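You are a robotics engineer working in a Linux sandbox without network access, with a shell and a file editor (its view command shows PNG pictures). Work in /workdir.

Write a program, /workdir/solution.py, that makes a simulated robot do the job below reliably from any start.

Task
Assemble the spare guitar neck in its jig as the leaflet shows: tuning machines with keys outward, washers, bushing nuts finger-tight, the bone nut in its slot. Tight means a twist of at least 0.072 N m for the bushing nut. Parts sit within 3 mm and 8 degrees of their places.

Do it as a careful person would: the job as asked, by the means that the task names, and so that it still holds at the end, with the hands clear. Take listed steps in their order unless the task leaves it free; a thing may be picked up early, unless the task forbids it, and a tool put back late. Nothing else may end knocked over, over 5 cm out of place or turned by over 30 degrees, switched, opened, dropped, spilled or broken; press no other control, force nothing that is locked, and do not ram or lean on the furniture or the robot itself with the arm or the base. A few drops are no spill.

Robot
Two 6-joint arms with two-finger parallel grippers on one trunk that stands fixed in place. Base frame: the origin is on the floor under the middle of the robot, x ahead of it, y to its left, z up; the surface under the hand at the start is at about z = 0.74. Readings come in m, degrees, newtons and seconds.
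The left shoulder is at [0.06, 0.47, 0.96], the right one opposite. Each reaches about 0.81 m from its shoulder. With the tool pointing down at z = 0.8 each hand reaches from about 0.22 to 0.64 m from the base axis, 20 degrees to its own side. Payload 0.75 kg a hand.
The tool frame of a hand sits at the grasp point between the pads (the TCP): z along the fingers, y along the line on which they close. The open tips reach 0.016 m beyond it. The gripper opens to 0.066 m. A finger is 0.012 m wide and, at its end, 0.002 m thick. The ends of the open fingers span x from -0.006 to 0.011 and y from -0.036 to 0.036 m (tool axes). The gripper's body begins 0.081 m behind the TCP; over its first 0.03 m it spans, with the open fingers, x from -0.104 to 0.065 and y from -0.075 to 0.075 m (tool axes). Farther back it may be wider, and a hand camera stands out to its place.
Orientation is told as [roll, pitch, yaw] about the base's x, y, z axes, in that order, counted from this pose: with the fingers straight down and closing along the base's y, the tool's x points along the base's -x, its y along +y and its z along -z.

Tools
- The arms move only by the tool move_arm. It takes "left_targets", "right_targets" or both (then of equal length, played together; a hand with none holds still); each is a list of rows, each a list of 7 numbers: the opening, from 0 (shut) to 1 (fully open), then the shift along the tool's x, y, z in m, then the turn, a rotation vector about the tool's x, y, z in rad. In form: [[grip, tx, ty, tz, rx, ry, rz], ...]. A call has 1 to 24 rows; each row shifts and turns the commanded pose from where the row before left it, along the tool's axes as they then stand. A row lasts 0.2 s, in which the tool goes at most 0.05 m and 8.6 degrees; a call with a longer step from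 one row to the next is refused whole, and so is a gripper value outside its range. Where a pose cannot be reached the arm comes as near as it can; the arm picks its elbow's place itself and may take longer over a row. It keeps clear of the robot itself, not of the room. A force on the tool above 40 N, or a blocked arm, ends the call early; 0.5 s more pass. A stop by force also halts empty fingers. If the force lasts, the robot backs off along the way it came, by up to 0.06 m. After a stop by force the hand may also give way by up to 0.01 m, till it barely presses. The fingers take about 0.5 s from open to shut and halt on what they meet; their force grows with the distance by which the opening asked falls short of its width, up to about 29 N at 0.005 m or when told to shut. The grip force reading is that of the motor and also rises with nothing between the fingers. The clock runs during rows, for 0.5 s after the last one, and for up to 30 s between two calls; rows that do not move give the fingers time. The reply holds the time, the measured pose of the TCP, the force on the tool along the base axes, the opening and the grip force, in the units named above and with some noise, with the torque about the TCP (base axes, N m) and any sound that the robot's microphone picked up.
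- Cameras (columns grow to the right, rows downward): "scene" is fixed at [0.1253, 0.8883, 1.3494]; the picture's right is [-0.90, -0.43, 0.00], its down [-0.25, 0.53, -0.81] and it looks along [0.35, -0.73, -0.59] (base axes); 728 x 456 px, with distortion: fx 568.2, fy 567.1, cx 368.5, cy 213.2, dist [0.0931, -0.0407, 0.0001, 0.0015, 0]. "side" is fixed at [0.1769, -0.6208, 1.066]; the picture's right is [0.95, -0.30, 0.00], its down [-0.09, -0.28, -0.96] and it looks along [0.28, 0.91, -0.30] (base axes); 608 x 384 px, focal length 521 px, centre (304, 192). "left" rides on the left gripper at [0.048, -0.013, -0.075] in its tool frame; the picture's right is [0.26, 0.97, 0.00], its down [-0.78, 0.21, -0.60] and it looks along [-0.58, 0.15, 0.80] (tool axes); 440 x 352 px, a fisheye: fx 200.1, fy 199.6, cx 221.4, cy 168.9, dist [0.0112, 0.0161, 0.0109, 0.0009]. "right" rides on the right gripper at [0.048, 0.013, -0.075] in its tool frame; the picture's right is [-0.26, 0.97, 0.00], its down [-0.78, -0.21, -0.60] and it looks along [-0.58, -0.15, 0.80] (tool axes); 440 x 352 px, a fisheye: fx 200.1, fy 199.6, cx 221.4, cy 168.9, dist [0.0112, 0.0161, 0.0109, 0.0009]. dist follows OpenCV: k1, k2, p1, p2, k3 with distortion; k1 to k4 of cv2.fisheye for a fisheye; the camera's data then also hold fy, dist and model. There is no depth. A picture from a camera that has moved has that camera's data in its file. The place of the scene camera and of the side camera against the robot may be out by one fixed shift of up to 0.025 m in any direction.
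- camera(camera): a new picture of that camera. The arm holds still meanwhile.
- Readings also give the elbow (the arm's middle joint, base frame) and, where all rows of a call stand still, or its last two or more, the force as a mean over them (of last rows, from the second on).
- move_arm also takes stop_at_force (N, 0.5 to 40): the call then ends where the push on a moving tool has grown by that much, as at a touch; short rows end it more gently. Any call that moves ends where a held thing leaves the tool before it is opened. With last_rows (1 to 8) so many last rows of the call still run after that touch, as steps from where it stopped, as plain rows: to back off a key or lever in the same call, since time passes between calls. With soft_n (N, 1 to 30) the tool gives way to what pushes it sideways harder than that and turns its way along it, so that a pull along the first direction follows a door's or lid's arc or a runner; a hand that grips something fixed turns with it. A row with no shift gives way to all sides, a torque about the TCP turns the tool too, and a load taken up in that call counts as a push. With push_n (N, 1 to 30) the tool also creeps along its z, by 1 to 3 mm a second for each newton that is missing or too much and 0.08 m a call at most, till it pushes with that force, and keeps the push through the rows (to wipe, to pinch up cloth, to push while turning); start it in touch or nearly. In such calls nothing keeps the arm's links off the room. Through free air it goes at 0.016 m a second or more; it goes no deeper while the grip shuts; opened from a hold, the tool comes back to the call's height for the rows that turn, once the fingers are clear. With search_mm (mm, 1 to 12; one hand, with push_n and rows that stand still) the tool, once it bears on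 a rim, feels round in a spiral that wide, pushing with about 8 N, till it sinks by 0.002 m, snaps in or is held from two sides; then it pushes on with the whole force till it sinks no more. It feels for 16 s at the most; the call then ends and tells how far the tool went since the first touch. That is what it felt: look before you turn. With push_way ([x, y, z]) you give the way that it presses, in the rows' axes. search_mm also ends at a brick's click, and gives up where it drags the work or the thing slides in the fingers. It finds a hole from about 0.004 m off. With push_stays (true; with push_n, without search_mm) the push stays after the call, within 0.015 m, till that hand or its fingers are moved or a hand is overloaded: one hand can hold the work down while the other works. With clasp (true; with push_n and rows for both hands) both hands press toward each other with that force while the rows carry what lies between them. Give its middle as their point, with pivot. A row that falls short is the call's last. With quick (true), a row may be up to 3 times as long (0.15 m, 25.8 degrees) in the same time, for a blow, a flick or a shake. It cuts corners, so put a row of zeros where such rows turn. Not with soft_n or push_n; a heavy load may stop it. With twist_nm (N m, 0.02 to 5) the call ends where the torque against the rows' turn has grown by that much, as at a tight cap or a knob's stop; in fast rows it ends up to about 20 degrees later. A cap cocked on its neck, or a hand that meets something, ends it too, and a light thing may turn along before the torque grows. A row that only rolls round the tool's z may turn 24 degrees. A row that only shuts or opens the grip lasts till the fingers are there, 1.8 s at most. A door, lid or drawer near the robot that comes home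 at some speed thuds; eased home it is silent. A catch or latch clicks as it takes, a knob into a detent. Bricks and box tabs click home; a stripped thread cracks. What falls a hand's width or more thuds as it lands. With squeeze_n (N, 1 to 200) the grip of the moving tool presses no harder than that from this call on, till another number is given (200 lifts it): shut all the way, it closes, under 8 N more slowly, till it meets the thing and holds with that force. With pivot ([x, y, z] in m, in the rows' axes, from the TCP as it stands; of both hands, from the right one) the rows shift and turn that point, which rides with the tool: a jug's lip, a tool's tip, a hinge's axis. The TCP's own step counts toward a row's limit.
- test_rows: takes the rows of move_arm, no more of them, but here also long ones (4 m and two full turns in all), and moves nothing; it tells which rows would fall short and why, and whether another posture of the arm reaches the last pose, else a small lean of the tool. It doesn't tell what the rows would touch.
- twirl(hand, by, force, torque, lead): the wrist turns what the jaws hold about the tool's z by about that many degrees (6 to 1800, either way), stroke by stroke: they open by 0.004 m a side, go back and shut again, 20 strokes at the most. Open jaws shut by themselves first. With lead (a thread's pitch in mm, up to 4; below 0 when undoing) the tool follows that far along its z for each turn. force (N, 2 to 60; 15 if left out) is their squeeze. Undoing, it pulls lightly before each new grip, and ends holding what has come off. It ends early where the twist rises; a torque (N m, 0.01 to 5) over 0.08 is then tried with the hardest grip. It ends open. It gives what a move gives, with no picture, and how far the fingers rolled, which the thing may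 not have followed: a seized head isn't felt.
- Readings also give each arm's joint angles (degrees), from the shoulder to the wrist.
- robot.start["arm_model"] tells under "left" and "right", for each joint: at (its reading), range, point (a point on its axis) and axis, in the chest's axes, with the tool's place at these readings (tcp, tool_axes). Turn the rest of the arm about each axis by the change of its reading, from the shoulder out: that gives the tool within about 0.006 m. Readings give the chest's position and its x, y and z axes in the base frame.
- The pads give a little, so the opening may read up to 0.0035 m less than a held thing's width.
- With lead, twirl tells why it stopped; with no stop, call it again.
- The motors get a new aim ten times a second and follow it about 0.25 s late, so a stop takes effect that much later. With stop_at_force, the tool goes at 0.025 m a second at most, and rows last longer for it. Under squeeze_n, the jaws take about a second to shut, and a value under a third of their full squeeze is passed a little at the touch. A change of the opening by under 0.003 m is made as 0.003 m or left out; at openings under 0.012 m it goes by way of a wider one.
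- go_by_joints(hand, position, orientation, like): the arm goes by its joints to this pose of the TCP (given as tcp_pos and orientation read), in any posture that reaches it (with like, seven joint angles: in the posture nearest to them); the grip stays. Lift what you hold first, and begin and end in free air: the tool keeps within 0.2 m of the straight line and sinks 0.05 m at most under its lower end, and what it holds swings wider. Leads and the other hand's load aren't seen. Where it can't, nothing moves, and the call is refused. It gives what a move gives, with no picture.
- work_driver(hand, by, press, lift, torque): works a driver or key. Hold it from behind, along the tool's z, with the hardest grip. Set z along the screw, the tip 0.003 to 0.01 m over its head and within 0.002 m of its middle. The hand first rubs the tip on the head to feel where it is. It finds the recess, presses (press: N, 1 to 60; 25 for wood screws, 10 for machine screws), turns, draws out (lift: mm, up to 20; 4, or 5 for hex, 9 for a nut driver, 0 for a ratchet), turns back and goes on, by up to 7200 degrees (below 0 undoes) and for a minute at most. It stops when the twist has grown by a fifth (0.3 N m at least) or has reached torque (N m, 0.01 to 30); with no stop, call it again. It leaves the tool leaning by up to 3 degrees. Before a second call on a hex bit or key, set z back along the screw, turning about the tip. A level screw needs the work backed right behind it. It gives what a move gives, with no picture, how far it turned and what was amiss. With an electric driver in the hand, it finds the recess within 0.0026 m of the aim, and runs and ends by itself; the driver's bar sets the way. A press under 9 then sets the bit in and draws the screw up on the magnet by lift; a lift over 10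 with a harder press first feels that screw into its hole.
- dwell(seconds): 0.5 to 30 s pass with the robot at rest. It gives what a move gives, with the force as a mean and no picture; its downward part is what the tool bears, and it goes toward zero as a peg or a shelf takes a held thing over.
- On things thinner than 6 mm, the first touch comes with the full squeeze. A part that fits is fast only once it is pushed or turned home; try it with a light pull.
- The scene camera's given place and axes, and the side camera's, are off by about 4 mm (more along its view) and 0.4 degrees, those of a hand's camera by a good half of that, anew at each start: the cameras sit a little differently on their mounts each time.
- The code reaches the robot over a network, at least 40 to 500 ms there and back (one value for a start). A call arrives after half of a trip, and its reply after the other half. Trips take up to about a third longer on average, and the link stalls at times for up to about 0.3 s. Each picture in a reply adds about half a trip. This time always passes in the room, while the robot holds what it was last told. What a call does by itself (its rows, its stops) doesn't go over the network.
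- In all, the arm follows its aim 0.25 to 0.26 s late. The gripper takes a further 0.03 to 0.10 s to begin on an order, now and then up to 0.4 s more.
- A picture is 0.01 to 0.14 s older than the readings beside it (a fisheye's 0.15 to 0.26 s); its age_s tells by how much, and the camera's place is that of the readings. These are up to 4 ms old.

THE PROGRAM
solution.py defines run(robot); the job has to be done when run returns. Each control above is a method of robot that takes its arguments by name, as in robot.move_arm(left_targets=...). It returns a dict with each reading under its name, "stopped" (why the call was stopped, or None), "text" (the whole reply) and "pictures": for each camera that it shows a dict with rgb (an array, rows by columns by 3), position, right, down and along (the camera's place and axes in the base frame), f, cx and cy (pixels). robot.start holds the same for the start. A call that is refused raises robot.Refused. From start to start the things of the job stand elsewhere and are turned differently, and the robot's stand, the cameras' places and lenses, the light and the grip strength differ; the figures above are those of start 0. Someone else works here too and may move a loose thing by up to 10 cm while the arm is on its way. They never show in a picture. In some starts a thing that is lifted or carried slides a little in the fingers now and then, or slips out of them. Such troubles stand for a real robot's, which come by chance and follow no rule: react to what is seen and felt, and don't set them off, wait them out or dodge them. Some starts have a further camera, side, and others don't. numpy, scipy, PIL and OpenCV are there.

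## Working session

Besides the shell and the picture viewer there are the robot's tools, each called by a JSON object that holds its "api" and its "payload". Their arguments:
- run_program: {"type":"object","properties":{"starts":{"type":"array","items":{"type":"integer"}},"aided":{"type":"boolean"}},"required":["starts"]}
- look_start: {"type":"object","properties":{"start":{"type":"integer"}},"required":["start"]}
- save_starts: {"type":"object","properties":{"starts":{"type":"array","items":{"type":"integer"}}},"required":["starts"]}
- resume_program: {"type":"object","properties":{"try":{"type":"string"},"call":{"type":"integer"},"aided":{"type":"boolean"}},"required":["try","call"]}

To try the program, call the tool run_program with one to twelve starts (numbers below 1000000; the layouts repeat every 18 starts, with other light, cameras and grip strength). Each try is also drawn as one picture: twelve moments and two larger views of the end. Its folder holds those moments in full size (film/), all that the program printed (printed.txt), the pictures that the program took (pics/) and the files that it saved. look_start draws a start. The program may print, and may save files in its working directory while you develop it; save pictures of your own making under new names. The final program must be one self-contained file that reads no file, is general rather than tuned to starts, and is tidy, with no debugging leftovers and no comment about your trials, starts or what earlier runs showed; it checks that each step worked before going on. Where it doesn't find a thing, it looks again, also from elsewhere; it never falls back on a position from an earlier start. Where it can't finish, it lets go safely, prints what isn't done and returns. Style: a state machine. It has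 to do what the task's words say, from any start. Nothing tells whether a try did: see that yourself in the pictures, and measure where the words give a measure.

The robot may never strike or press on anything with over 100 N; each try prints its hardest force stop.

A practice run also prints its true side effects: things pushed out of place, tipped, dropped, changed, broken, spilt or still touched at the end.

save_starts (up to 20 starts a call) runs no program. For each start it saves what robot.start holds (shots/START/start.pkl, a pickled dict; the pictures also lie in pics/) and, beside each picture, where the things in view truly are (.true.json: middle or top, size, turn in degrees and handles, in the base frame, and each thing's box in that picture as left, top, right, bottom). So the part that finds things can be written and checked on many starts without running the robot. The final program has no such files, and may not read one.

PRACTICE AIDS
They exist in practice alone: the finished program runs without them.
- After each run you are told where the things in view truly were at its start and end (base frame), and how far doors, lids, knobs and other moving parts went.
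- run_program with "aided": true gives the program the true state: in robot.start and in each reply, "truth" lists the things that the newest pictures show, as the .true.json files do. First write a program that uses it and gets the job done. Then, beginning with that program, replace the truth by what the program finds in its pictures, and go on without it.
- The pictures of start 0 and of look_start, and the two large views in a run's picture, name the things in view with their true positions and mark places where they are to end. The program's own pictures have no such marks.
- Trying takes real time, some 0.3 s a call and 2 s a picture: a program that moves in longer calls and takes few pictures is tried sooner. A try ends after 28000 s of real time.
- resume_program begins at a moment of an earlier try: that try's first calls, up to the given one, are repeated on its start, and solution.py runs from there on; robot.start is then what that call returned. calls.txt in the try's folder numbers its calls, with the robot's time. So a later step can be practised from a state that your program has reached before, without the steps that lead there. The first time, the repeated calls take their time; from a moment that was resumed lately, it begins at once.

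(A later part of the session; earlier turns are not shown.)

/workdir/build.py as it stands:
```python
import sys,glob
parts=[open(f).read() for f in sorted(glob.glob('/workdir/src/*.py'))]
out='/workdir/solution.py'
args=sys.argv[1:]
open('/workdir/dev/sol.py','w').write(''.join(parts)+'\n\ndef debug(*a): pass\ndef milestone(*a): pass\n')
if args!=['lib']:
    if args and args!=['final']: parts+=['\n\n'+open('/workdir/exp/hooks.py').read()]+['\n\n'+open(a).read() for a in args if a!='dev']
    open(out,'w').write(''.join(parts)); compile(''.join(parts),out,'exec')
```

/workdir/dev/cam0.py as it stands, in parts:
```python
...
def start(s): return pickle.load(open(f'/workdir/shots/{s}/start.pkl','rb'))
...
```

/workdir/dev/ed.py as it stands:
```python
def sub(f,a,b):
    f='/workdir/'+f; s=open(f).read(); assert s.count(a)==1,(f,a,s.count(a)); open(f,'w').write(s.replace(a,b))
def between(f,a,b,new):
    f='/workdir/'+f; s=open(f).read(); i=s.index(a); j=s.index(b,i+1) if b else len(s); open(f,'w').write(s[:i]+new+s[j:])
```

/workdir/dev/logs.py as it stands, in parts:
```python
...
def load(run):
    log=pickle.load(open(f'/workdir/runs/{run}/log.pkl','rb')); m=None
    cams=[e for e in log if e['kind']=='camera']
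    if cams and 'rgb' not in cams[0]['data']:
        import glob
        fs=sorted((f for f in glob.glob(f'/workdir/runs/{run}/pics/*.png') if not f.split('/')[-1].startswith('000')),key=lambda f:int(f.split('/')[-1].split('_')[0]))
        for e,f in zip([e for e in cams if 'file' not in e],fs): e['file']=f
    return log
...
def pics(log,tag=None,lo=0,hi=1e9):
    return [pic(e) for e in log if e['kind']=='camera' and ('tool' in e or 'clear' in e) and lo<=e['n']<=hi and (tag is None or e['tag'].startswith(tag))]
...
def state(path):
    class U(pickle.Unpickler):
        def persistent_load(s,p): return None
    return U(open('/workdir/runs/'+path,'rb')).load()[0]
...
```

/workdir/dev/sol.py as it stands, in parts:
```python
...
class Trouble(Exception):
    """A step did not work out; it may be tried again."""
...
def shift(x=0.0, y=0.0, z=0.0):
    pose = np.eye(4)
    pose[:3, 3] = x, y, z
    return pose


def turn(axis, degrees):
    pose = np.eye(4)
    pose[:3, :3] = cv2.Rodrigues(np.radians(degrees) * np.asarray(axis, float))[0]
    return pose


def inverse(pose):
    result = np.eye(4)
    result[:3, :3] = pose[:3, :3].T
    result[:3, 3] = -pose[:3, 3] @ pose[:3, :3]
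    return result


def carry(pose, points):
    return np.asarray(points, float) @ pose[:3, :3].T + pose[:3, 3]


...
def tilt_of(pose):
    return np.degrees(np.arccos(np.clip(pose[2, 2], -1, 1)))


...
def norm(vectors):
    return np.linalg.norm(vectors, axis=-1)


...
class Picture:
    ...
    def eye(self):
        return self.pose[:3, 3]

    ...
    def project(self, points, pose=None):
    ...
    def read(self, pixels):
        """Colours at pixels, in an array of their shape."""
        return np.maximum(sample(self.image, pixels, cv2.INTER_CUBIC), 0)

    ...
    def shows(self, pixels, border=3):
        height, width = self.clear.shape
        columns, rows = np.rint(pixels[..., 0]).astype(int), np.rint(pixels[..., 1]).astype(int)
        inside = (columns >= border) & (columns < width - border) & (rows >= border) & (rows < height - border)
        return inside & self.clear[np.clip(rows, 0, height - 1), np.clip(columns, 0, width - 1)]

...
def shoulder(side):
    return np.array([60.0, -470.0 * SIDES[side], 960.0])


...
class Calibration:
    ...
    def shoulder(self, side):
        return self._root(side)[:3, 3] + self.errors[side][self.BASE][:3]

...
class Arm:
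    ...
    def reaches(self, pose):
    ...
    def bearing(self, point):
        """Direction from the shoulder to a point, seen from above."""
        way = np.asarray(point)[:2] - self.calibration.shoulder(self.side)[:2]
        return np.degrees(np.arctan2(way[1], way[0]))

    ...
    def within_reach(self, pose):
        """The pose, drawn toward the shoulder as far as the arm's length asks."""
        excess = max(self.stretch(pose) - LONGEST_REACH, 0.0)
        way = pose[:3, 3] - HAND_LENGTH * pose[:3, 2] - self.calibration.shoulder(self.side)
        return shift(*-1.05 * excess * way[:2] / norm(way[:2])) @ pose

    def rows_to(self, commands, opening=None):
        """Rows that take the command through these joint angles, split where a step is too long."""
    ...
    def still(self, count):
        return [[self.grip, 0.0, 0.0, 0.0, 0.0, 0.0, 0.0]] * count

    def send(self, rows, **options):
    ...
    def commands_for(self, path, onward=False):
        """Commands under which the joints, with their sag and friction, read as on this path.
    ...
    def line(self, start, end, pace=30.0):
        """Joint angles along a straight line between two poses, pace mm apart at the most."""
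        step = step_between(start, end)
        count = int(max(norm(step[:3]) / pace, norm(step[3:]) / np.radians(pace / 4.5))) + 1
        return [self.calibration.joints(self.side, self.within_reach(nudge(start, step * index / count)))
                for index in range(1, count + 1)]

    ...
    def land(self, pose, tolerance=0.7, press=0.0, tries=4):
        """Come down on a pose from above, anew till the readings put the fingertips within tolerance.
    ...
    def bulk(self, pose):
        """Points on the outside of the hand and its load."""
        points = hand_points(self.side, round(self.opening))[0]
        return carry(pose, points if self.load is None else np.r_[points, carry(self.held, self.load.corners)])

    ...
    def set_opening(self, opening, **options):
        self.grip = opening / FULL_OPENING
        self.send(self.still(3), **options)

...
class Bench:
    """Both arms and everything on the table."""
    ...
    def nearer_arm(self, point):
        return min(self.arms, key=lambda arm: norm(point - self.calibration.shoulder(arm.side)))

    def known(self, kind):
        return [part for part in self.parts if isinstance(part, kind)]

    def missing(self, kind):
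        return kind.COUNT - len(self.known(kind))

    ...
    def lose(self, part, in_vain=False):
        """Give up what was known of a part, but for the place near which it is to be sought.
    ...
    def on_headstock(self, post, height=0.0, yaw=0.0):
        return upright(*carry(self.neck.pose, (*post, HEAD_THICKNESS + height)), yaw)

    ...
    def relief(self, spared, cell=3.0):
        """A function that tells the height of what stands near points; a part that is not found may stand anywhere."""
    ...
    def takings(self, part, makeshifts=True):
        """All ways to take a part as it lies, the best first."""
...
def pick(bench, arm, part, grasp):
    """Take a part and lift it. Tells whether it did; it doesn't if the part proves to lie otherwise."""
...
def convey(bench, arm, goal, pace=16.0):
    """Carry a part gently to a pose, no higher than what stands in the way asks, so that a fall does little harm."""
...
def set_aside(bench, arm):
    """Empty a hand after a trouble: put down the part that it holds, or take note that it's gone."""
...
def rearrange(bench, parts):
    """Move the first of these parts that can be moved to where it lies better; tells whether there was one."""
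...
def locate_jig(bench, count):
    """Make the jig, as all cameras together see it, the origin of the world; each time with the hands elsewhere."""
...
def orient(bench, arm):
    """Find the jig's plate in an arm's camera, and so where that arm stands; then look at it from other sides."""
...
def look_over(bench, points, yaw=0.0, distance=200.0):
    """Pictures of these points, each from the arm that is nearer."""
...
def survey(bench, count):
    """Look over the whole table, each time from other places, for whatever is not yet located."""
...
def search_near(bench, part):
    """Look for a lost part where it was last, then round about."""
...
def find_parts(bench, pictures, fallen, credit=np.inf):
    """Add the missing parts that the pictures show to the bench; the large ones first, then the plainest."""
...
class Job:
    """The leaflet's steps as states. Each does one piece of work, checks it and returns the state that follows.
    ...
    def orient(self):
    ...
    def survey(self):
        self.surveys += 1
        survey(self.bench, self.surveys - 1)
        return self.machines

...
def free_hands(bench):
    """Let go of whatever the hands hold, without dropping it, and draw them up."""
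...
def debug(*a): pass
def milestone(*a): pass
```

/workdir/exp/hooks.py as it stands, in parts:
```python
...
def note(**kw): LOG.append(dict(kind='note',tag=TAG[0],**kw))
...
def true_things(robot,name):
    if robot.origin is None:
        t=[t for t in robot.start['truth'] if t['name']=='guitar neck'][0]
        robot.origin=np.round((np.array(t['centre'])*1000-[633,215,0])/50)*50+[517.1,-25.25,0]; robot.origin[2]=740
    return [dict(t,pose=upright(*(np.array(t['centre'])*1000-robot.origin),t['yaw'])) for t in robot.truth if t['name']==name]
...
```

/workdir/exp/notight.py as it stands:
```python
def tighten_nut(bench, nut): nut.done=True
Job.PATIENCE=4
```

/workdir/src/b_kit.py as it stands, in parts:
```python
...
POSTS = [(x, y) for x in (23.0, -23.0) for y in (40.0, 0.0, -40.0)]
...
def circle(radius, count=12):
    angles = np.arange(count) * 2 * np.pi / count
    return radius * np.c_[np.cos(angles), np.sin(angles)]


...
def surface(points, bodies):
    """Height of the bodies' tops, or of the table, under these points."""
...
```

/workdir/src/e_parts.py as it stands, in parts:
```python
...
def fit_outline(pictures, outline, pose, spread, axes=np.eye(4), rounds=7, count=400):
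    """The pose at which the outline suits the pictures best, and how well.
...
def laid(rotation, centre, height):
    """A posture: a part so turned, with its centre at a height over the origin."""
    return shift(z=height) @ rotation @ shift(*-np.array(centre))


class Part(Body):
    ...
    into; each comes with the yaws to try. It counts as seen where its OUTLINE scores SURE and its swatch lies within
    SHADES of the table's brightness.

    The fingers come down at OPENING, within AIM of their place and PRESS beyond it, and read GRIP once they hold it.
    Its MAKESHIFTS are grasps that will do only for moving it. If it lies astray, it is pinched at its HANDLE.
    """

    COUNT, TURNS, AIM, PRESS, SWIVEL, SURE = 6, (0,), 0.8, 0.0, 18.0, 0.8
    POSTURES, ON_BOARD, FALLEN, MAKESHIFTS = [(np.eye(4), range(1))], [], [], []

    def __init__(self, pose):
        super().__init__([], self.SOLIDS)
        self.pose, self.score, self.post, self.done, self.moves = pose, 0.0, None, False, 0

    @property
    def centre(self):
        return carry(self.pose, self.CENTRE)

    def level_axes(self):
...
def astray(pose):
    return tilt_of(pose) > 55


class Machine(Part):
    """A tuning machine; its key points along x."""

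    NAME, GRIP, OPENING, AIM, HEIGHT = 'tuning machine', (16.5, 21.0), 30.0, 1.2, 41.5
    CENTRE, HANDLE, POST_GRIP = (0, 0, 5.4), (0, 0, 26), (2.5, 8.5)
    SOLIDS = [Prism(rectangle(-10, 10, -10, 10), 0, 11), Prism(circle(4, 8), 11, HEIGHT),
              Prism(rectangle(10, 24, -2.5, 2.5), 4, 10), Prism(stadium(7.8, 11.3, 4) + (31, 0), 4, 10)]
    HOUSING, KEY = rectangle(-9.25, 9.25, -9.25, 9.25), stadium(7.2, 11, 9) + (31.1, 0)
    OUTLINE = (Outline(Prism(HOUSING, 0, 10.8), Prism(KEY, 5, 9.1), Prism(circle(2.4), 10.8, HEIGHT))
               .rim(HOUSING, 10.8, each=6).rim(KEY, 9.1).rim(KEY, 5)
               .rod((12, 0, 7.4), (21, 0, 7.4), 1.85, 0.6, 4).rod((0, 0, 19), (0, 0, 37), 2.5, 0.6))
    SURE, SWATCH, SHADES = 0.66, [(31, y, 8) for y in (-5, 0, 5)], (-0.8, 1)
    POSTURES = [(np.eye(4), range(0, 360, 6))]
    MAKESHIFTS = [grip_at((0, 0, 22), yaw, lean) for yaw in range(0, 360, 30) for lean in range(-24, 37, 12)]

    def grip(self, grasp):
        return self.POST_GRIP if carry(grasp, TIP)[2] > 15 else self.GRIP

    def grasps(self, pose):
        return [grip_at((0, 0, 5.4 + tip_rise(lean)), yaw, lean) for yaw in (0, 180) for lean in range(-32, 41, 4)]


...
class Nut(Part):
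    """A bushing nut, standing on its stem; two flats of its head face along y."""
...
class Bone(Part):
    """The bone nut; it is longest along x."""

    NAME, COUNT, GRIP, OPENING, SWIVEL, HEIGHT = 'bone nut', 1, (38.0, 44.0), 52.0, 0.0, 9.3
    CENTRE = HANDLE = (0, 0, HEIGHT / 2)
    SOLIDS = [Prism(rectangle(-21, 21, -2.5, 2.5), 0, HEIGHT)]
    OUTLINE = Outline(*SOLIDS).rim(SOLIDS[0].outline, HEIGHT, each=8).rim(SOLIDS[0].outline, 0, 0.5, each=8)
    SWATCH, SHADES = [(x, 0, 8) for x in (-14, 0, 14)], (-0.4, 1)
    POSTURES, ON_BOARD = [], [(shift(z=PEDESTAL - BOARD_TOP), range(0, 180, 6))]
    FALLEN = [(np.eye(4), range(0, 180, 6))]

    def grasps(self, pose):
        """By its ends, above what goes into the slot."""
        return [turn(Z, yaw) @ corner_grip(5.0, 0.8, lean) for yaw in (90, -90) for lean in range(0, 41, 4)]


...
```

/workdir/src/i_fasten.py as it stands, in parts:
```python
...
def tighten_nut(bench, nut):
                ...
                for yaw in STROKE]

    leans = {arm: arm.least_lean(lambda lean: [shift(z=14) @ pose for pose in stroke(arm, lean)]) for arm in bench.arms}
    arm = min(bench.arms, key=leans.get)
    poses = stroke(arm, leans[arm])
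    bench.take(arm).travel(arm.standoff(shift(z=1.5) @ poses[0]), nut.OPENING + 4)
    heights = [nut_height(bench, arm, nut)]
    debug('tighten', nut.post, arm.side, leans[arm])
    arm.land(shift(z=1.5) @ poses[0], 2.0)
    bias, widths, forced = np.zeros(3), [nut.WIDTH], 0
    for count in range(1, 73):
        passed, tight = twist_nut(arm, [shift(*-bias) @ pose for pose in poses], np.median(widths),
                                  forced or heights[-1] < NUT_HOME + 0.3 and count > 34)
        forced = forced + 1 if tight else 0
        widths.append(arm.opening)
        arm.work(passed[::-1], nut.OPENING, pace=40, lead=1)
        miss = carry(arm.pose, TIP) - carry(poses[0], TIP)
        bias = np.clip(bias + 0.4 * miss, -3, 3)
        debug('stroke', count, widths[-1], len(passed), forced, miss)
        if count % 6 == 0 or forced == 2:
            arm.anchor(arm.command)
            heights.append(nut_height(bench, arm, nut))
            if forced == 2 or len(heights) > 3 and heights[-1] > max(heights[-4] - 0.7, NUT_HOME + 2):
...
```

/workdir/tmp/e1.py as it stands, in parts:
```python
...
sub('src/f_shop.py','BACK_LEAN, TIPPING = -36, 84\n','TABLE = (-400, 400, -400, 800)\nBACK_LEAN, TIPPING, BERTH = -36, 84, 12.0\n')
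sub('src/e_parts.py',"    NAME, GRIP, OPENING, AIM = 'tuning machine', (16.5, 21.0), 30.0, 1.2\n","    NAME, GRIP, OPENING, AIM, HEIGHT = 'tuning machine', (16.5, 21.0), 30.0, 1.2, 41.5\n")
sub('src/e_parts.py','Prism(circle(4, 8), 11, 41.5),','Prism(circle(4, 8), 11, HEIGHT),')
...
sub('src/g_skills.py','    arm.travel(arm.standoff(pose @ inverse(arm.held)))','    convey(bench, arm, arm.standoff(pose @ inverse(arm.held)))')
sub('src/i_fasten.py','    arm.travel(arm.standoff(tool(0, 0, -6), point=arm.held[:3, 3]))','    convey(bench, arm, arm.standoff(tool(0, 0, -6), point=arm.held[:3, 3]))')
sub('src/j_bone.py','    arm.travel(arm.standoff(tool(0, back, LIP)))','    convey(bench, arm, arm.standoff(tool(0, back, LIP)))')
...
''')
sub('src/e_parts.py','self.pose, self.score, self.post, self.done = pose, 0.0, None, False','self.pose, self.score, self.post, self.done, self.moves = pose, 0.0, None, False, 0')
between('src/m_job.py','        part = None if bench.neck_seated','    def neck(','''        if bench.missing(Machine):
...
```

```bash
cd /workdir; cat > tmp/e2.py <<'EOF'
from ed import *
sub('src/e_parts.py','self.pose, self.score, self.post, self.done, self.moves = pose, 0.0, None, False, 0','self.pose, self.score, self.post, self.done = pose, 0.0, None, False')
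sub('src/e_parts.py','''[(np.eye(4), range(1))], [], [], []
''','''[(np.eye(4), range(1))], [], [], []
    moves = 0
''')
EOF
dev/py tmp/e2.py; python3 build.py lib; (dev/py dev/mock.py 048_start11 048_start3 > tmp/mock.out 2>&1 &) ; cat > tmp/np.py <<'EOF'
from logs import *
import glob,re
for run in ('052_start3','052_start8'):
    log=load(run); lines=open(f'runs/{run}/debug.txt').read().split('\n')
    ev=[]; post=None
    for l in lines:
        m=re.match(r'(\d+) fetch bushing nut .*\((-?[\d.]+), (-?[\d.]+)\) (left|right)',l)
        if m: post=(float(m[2]),float(m[3]))
        if ' sunk ' in l: ev.append((int(l.split()[0]),post))
    st=sorted(glob.glob(f'runs/{run}/state_*'),key=lambda f:int(f.split('_')[-1][:-4]))[-1]
    b=state(st[5:]).bench
    P=pics(log,lo=ev[0][0]-30,hi=ev[-1][0]+80)
    res={0:[],1:[]}
    for p in P:
        for post in POSTS:
            c=b.on_headstock(post)
            if norm(p.eye-c[:3,3])<135 and p.shows(p.project(c[:3,3]+np.c_[circle(8,4),np.full(4,8)])).all():
                has=any(n<p.n and q==post for n,q in ev)
                if not has and any(q==post and 0<n-p.n<60 for n,q in ev): continue
                pose,s=fit_outline([p],Nut.ON_POST,b.on_headstock(post,-3),(0.3,0.3,2,0,0,20))
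                res[int(has)].append((round(100*s),round((inverse(c)@pose)[2,3],1)))
    for k in res: print(run,k,sorted(res[k]))
EOF
dev/py tmp/np.py | sed 's/np.float64//g'; cat tmp/mock.out
```

```text
052_start3 0 [(61, (-6.3)), (63, (-8.3)), (72, (-10.6)), (76, (-7.1)), (83, (-7.5)), (92, (-8.5))]
052_start3 1 [(114, (-0.2)), (126, (-0.8))]
052_start8 0 [(27, (-4.3)), (69, (-8.0)), (71, (-4.8)), (82, (-6.9)), (87, (-9.1)), (88, (-2.8)), (94, (-0.0))]
052_start8 1 [(76, (-1.1)), (92, (-2.0)), (101, (-1.2)), (110, (-1.0)), (111, (-1.0)), (112, (-1.2)), (113, (-1.2)), (118, (-1.2)), (118, (-1.0)), (119, (-1.0)), (119, (-0.9)), (123, (-1.1)), (128, (-1.1)), (128, (-0.9)), (129, (-1.2)), (130, (-0.8)), (133, (-1.4)), (139, (-1.1)), (164, (-0.6)), (169, (-0.4)), (169, (-0.2)), (172, (-0.5))]
```

```bash
cd /workdir; cat tmp/mock.out; cat > tmp/e3.py <<'EOF'
from ed import *
sub('src/i_fasten.py','''    arm.land(shift(z=1.5) @ poses[0], 2.0)
''','''    arm.land(shift(z=1.5) @ poses[0], 2.0)
    arm.set_opening(0)
    if arm.opening < nut.GRIP[0] - 1:
        nut.post = None
        bench.lose(nut)
        raise Trouble('a bushing nut has missed its post')
''')
sub('src/e_parts.py','''    POSTURES = [(np.eye(4), range(0, 360, 6))]
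''','''    POSTURES = [(np.eye(4), range(0, 360, 6))]
    FALLEN = [(laid(rotation, (0, 0, 5.4), height), range(0, 360, 6)) for rotation, height in (
        (turn(Y, -2.5) @ turn(X, 90), 9.8), (turn(Y, -2.5) @ turn(X, -90), 9.8), (turn(Y, -90), 9.4), (turn(Y, 138), 28.4))]
''')
sub('src/e_parts.py','''range(0, 180, 6))]
    FALLEN = [(np.eye(4), range(0, 180, 6))]
''','''range(-90, 90, 6))]
    FALLEN = [(np.eye(4), range(-90, 90, 6)), (laid(turn(X, 90), CENTRE, 2.5), range(-90, 90, 6))]
''')
EOF
dev/py tmp/e3.py; python3 build.py lib
cat > exp/which.py <<'EOF'
def which(robot):
    import glob
    for f in glob.glob('/workdir/shots/*/start.pkl'):
        s=pickle.load(open(f,'rb'))
        if np.allclose(s['pictures']['scene']['position'],robot.start['pictures']['scene']['position'],atol=2e-4) and abs(s['pictures']['scene']['f']-robot.start['pictures']['scene']['f'])<.05: return int(f.split('/')[-2])
EOF
cat > exp/drop.py <<'EOF'
def drops(robot):
    job=Job(robot); b=job.bench; R=np.random.default_rng(which(robot))
    job.orient(); job.survey(); job.state=job.search; milestone(job)
    todo=b.known(Machine)+b.known(Nut)+b.known(Bone)+b.known(Washer)[:2]
    for k,part in enumerate(todo):
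        TAG[0]='drop'
        try:
            ways=b.takings(part,False)
            if not ways: continue
            _,arm,grasp=ways[0]
            if not pick(b,arm,part,grasp): continue
            for i in range(400):
                far=R.random()<0.3
                xy=np.array([R.uniform(-150,30 if far else -65),R.uniform(-190,540)])
                if not far and surface(np.r_[xy,0],[b.board])>0: continue
                if min(norm(p.centre[:2]-xy) for p in b.parts if p is not part)<(62 if isinstance(part,Machine) else 42)-i/20: continue
                goal=turn(Z,arm.bearing(xy)-arm.bearing(part.centre))@arm.pose
                at=carry(goal@arm.held,part.CENTRE); goal=shift(xy[0]-at[0],xy[1]-at[1])@goal
                goal=shift(z=(b.relief(part)(arm.bulk(goal))+9-arm.bulk(goal)[:,2]).max())@goal
                h=carry(goal@arm.held,part.corners)[:,2].min(); goal=shift(z=max(R.uniform(25,75)-h,0))@goal
                if arm.reaches(goal) and arm.reaches(shift(z=20)@goal): break
            else:
                set_aside(b,arm); continue
            a=R.uniform(0,6.28); way=np.array([np.cos(a),np.sin(a),0])
            convey(b,arm,shift(*-24*way)@goal)
            rows=arm.rows_to(arm.commands_for(arm.line(arm.pose,arm.within_reach(shift(*30*way)@goal),12)))
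            arm.grip=(arm.opening+5)/66
            for row in rows[1:]: row[0]=arm.grip
            part.pose=goal@arm.held; h=carry(part.pose,part.corners)[:,2].min(); arm.load=None
            try: arm.send(rows+arm.still(3))
            except Stopped: pass
            TAG[0]='fallen%d'%k; n0=robot.n; centre=np.r_[xy,0]
            P=look_over(b,centre+np.c_[circle(25,2),np.zeros(2)])
            near=sorted(true_things(robot,part.NAME),key=lambda t:norm(t['pose'][:2,3]-xy))
            debug('dropped',k,part.NAME,xy,'h',h,'->',[(t['pose'][:3,3].round().tolist(),t.get('tilt')) for t in near[:1]])
            note(drop=k,name=part.NAME,xy=xy,h=h,first=n0,last=robot.n)
            b.parts.remove(part); find_parts(b,P,True)
            if b.missing(type(part)): search_near(b,part)
        except Trouble as t:
            debug('TROUBLE',repr(t)); free_hands(b)
    TAG[0]='again'; job.troubles=1; milestone(job)
    survey(b,1); job.troubles=2; milestone(job)
    for rep in range(3):
        for part in [p for p in b.parts if astray(p.pose)]:
            TAG[0]='right'
            if robot.clock>1500: return
            try:
                if part in b.parts and not rearrange(b,[part]): debug('no way',part.NAME,part.pose[:3,3],tilt_of(part.pose))
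                elif part in b.parts:
                    arm=b.nearer_arm(part.centre); look_over(b,[part.centre*[1,1,0]],0,130)
                    near=sorted(true_things(robot,part.NAME),key=lambda t:norm(t['pose'][:2,3]-part.centre[:2]))
                    debug('righted',part.NAME,part.centre,round(tilt_of(part.pose)),[(t['pose'][:3,3].round().tolist(),t.get('tilt')) for t in near[:1]])
            except Trouble as t:
                debug('TROUBLE',repr(t)); free_hands(b)
                while b.lost: search_near(b,b.lost.pop())
            job.troubles+=1; milestone(job)
def experiment(robot):
    if which(robot) in (0,3,6,9,10,15): drops(robot)
    else: Job(robot).run()
EOF
python3 build.py exp/notight.py exp/which.py exp/drop.py; cat > tmp/t.py <<'EOF'
from logs import *
import glob,json,types
exec(open('exp/which.py').read())
for n in (0,1,2,3,5,6,8,9,10,13,15):
    s=pickle.load(open(f'shots/{n}/start.pkl','rb'))
    r=types.SimpleNamespace(start=s,Refused=Exception)
    b=Bench(r)
    for a in b.arms: a.anchor=lambda c:None
    import sol; out=[]; sol.debug=lambda *a: out.append(a)
    locate_jig(b,0); print(n,which(r),out,b.calibration.shoulder('left'))
EOF
dev/py tmp/t.py
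```

```text
start3 found [6, 1, 6, 6] inverted 0 left 0 picks 23 cpu 49 t 1183 {} [] 
start11 found [6, 1, 6, 6] inverted 2 left 0 picks 27 cpu 60 t 1355 {} [] 
0 0 [('jig', 63, array([524. , -35.2]), np.float64(0.0))] [-464.   505.2  220. ]
1 1 [('jig', 52, array([518.19, -31.19]), np.float64(0.5))] [-453.8   505.17  220.  ]
2 2 [('jig', 64, array([524. , -15.2]), np.float64(0.0))] [-464.   485.2  220. ]
3 3 [('jig', 64, array([520. , -23.2]), np.float64(0.0))] [-460.   493.2  220. ]
5 5 [('jig', 53, array([ 430.19, -119.19]), np.float64(0.5))] [-365.04  592.4   220.  ]
6 6 [('jig', 60, array([516. , -39.2]), np.float64(0.0))] [-456.   509.2  220. ]
8 8 [('jig', 63, array([ 470.19, -123.19]), np.float64(0.5))] [-405.    596.75  220.  ]
9 9 [('jig', 65, array([520. , -31.2]), np.float64(0.0))] [-460.   501.2  220. ]
10 10 [('jig', 58, array([517.81, -23.19]), np.float64(-0.5))] [-462.09  489.18  220.  ]
13 13 [('jig', 57, array([ 461.81, -107.19]), np.float64(-0.5))] [-406.83  573.66  220.  ]
15 15 [('jig', 59, array([532.77, -11.05]), np.float64(2.0))] [-455.69  497.25  220.  ]
```

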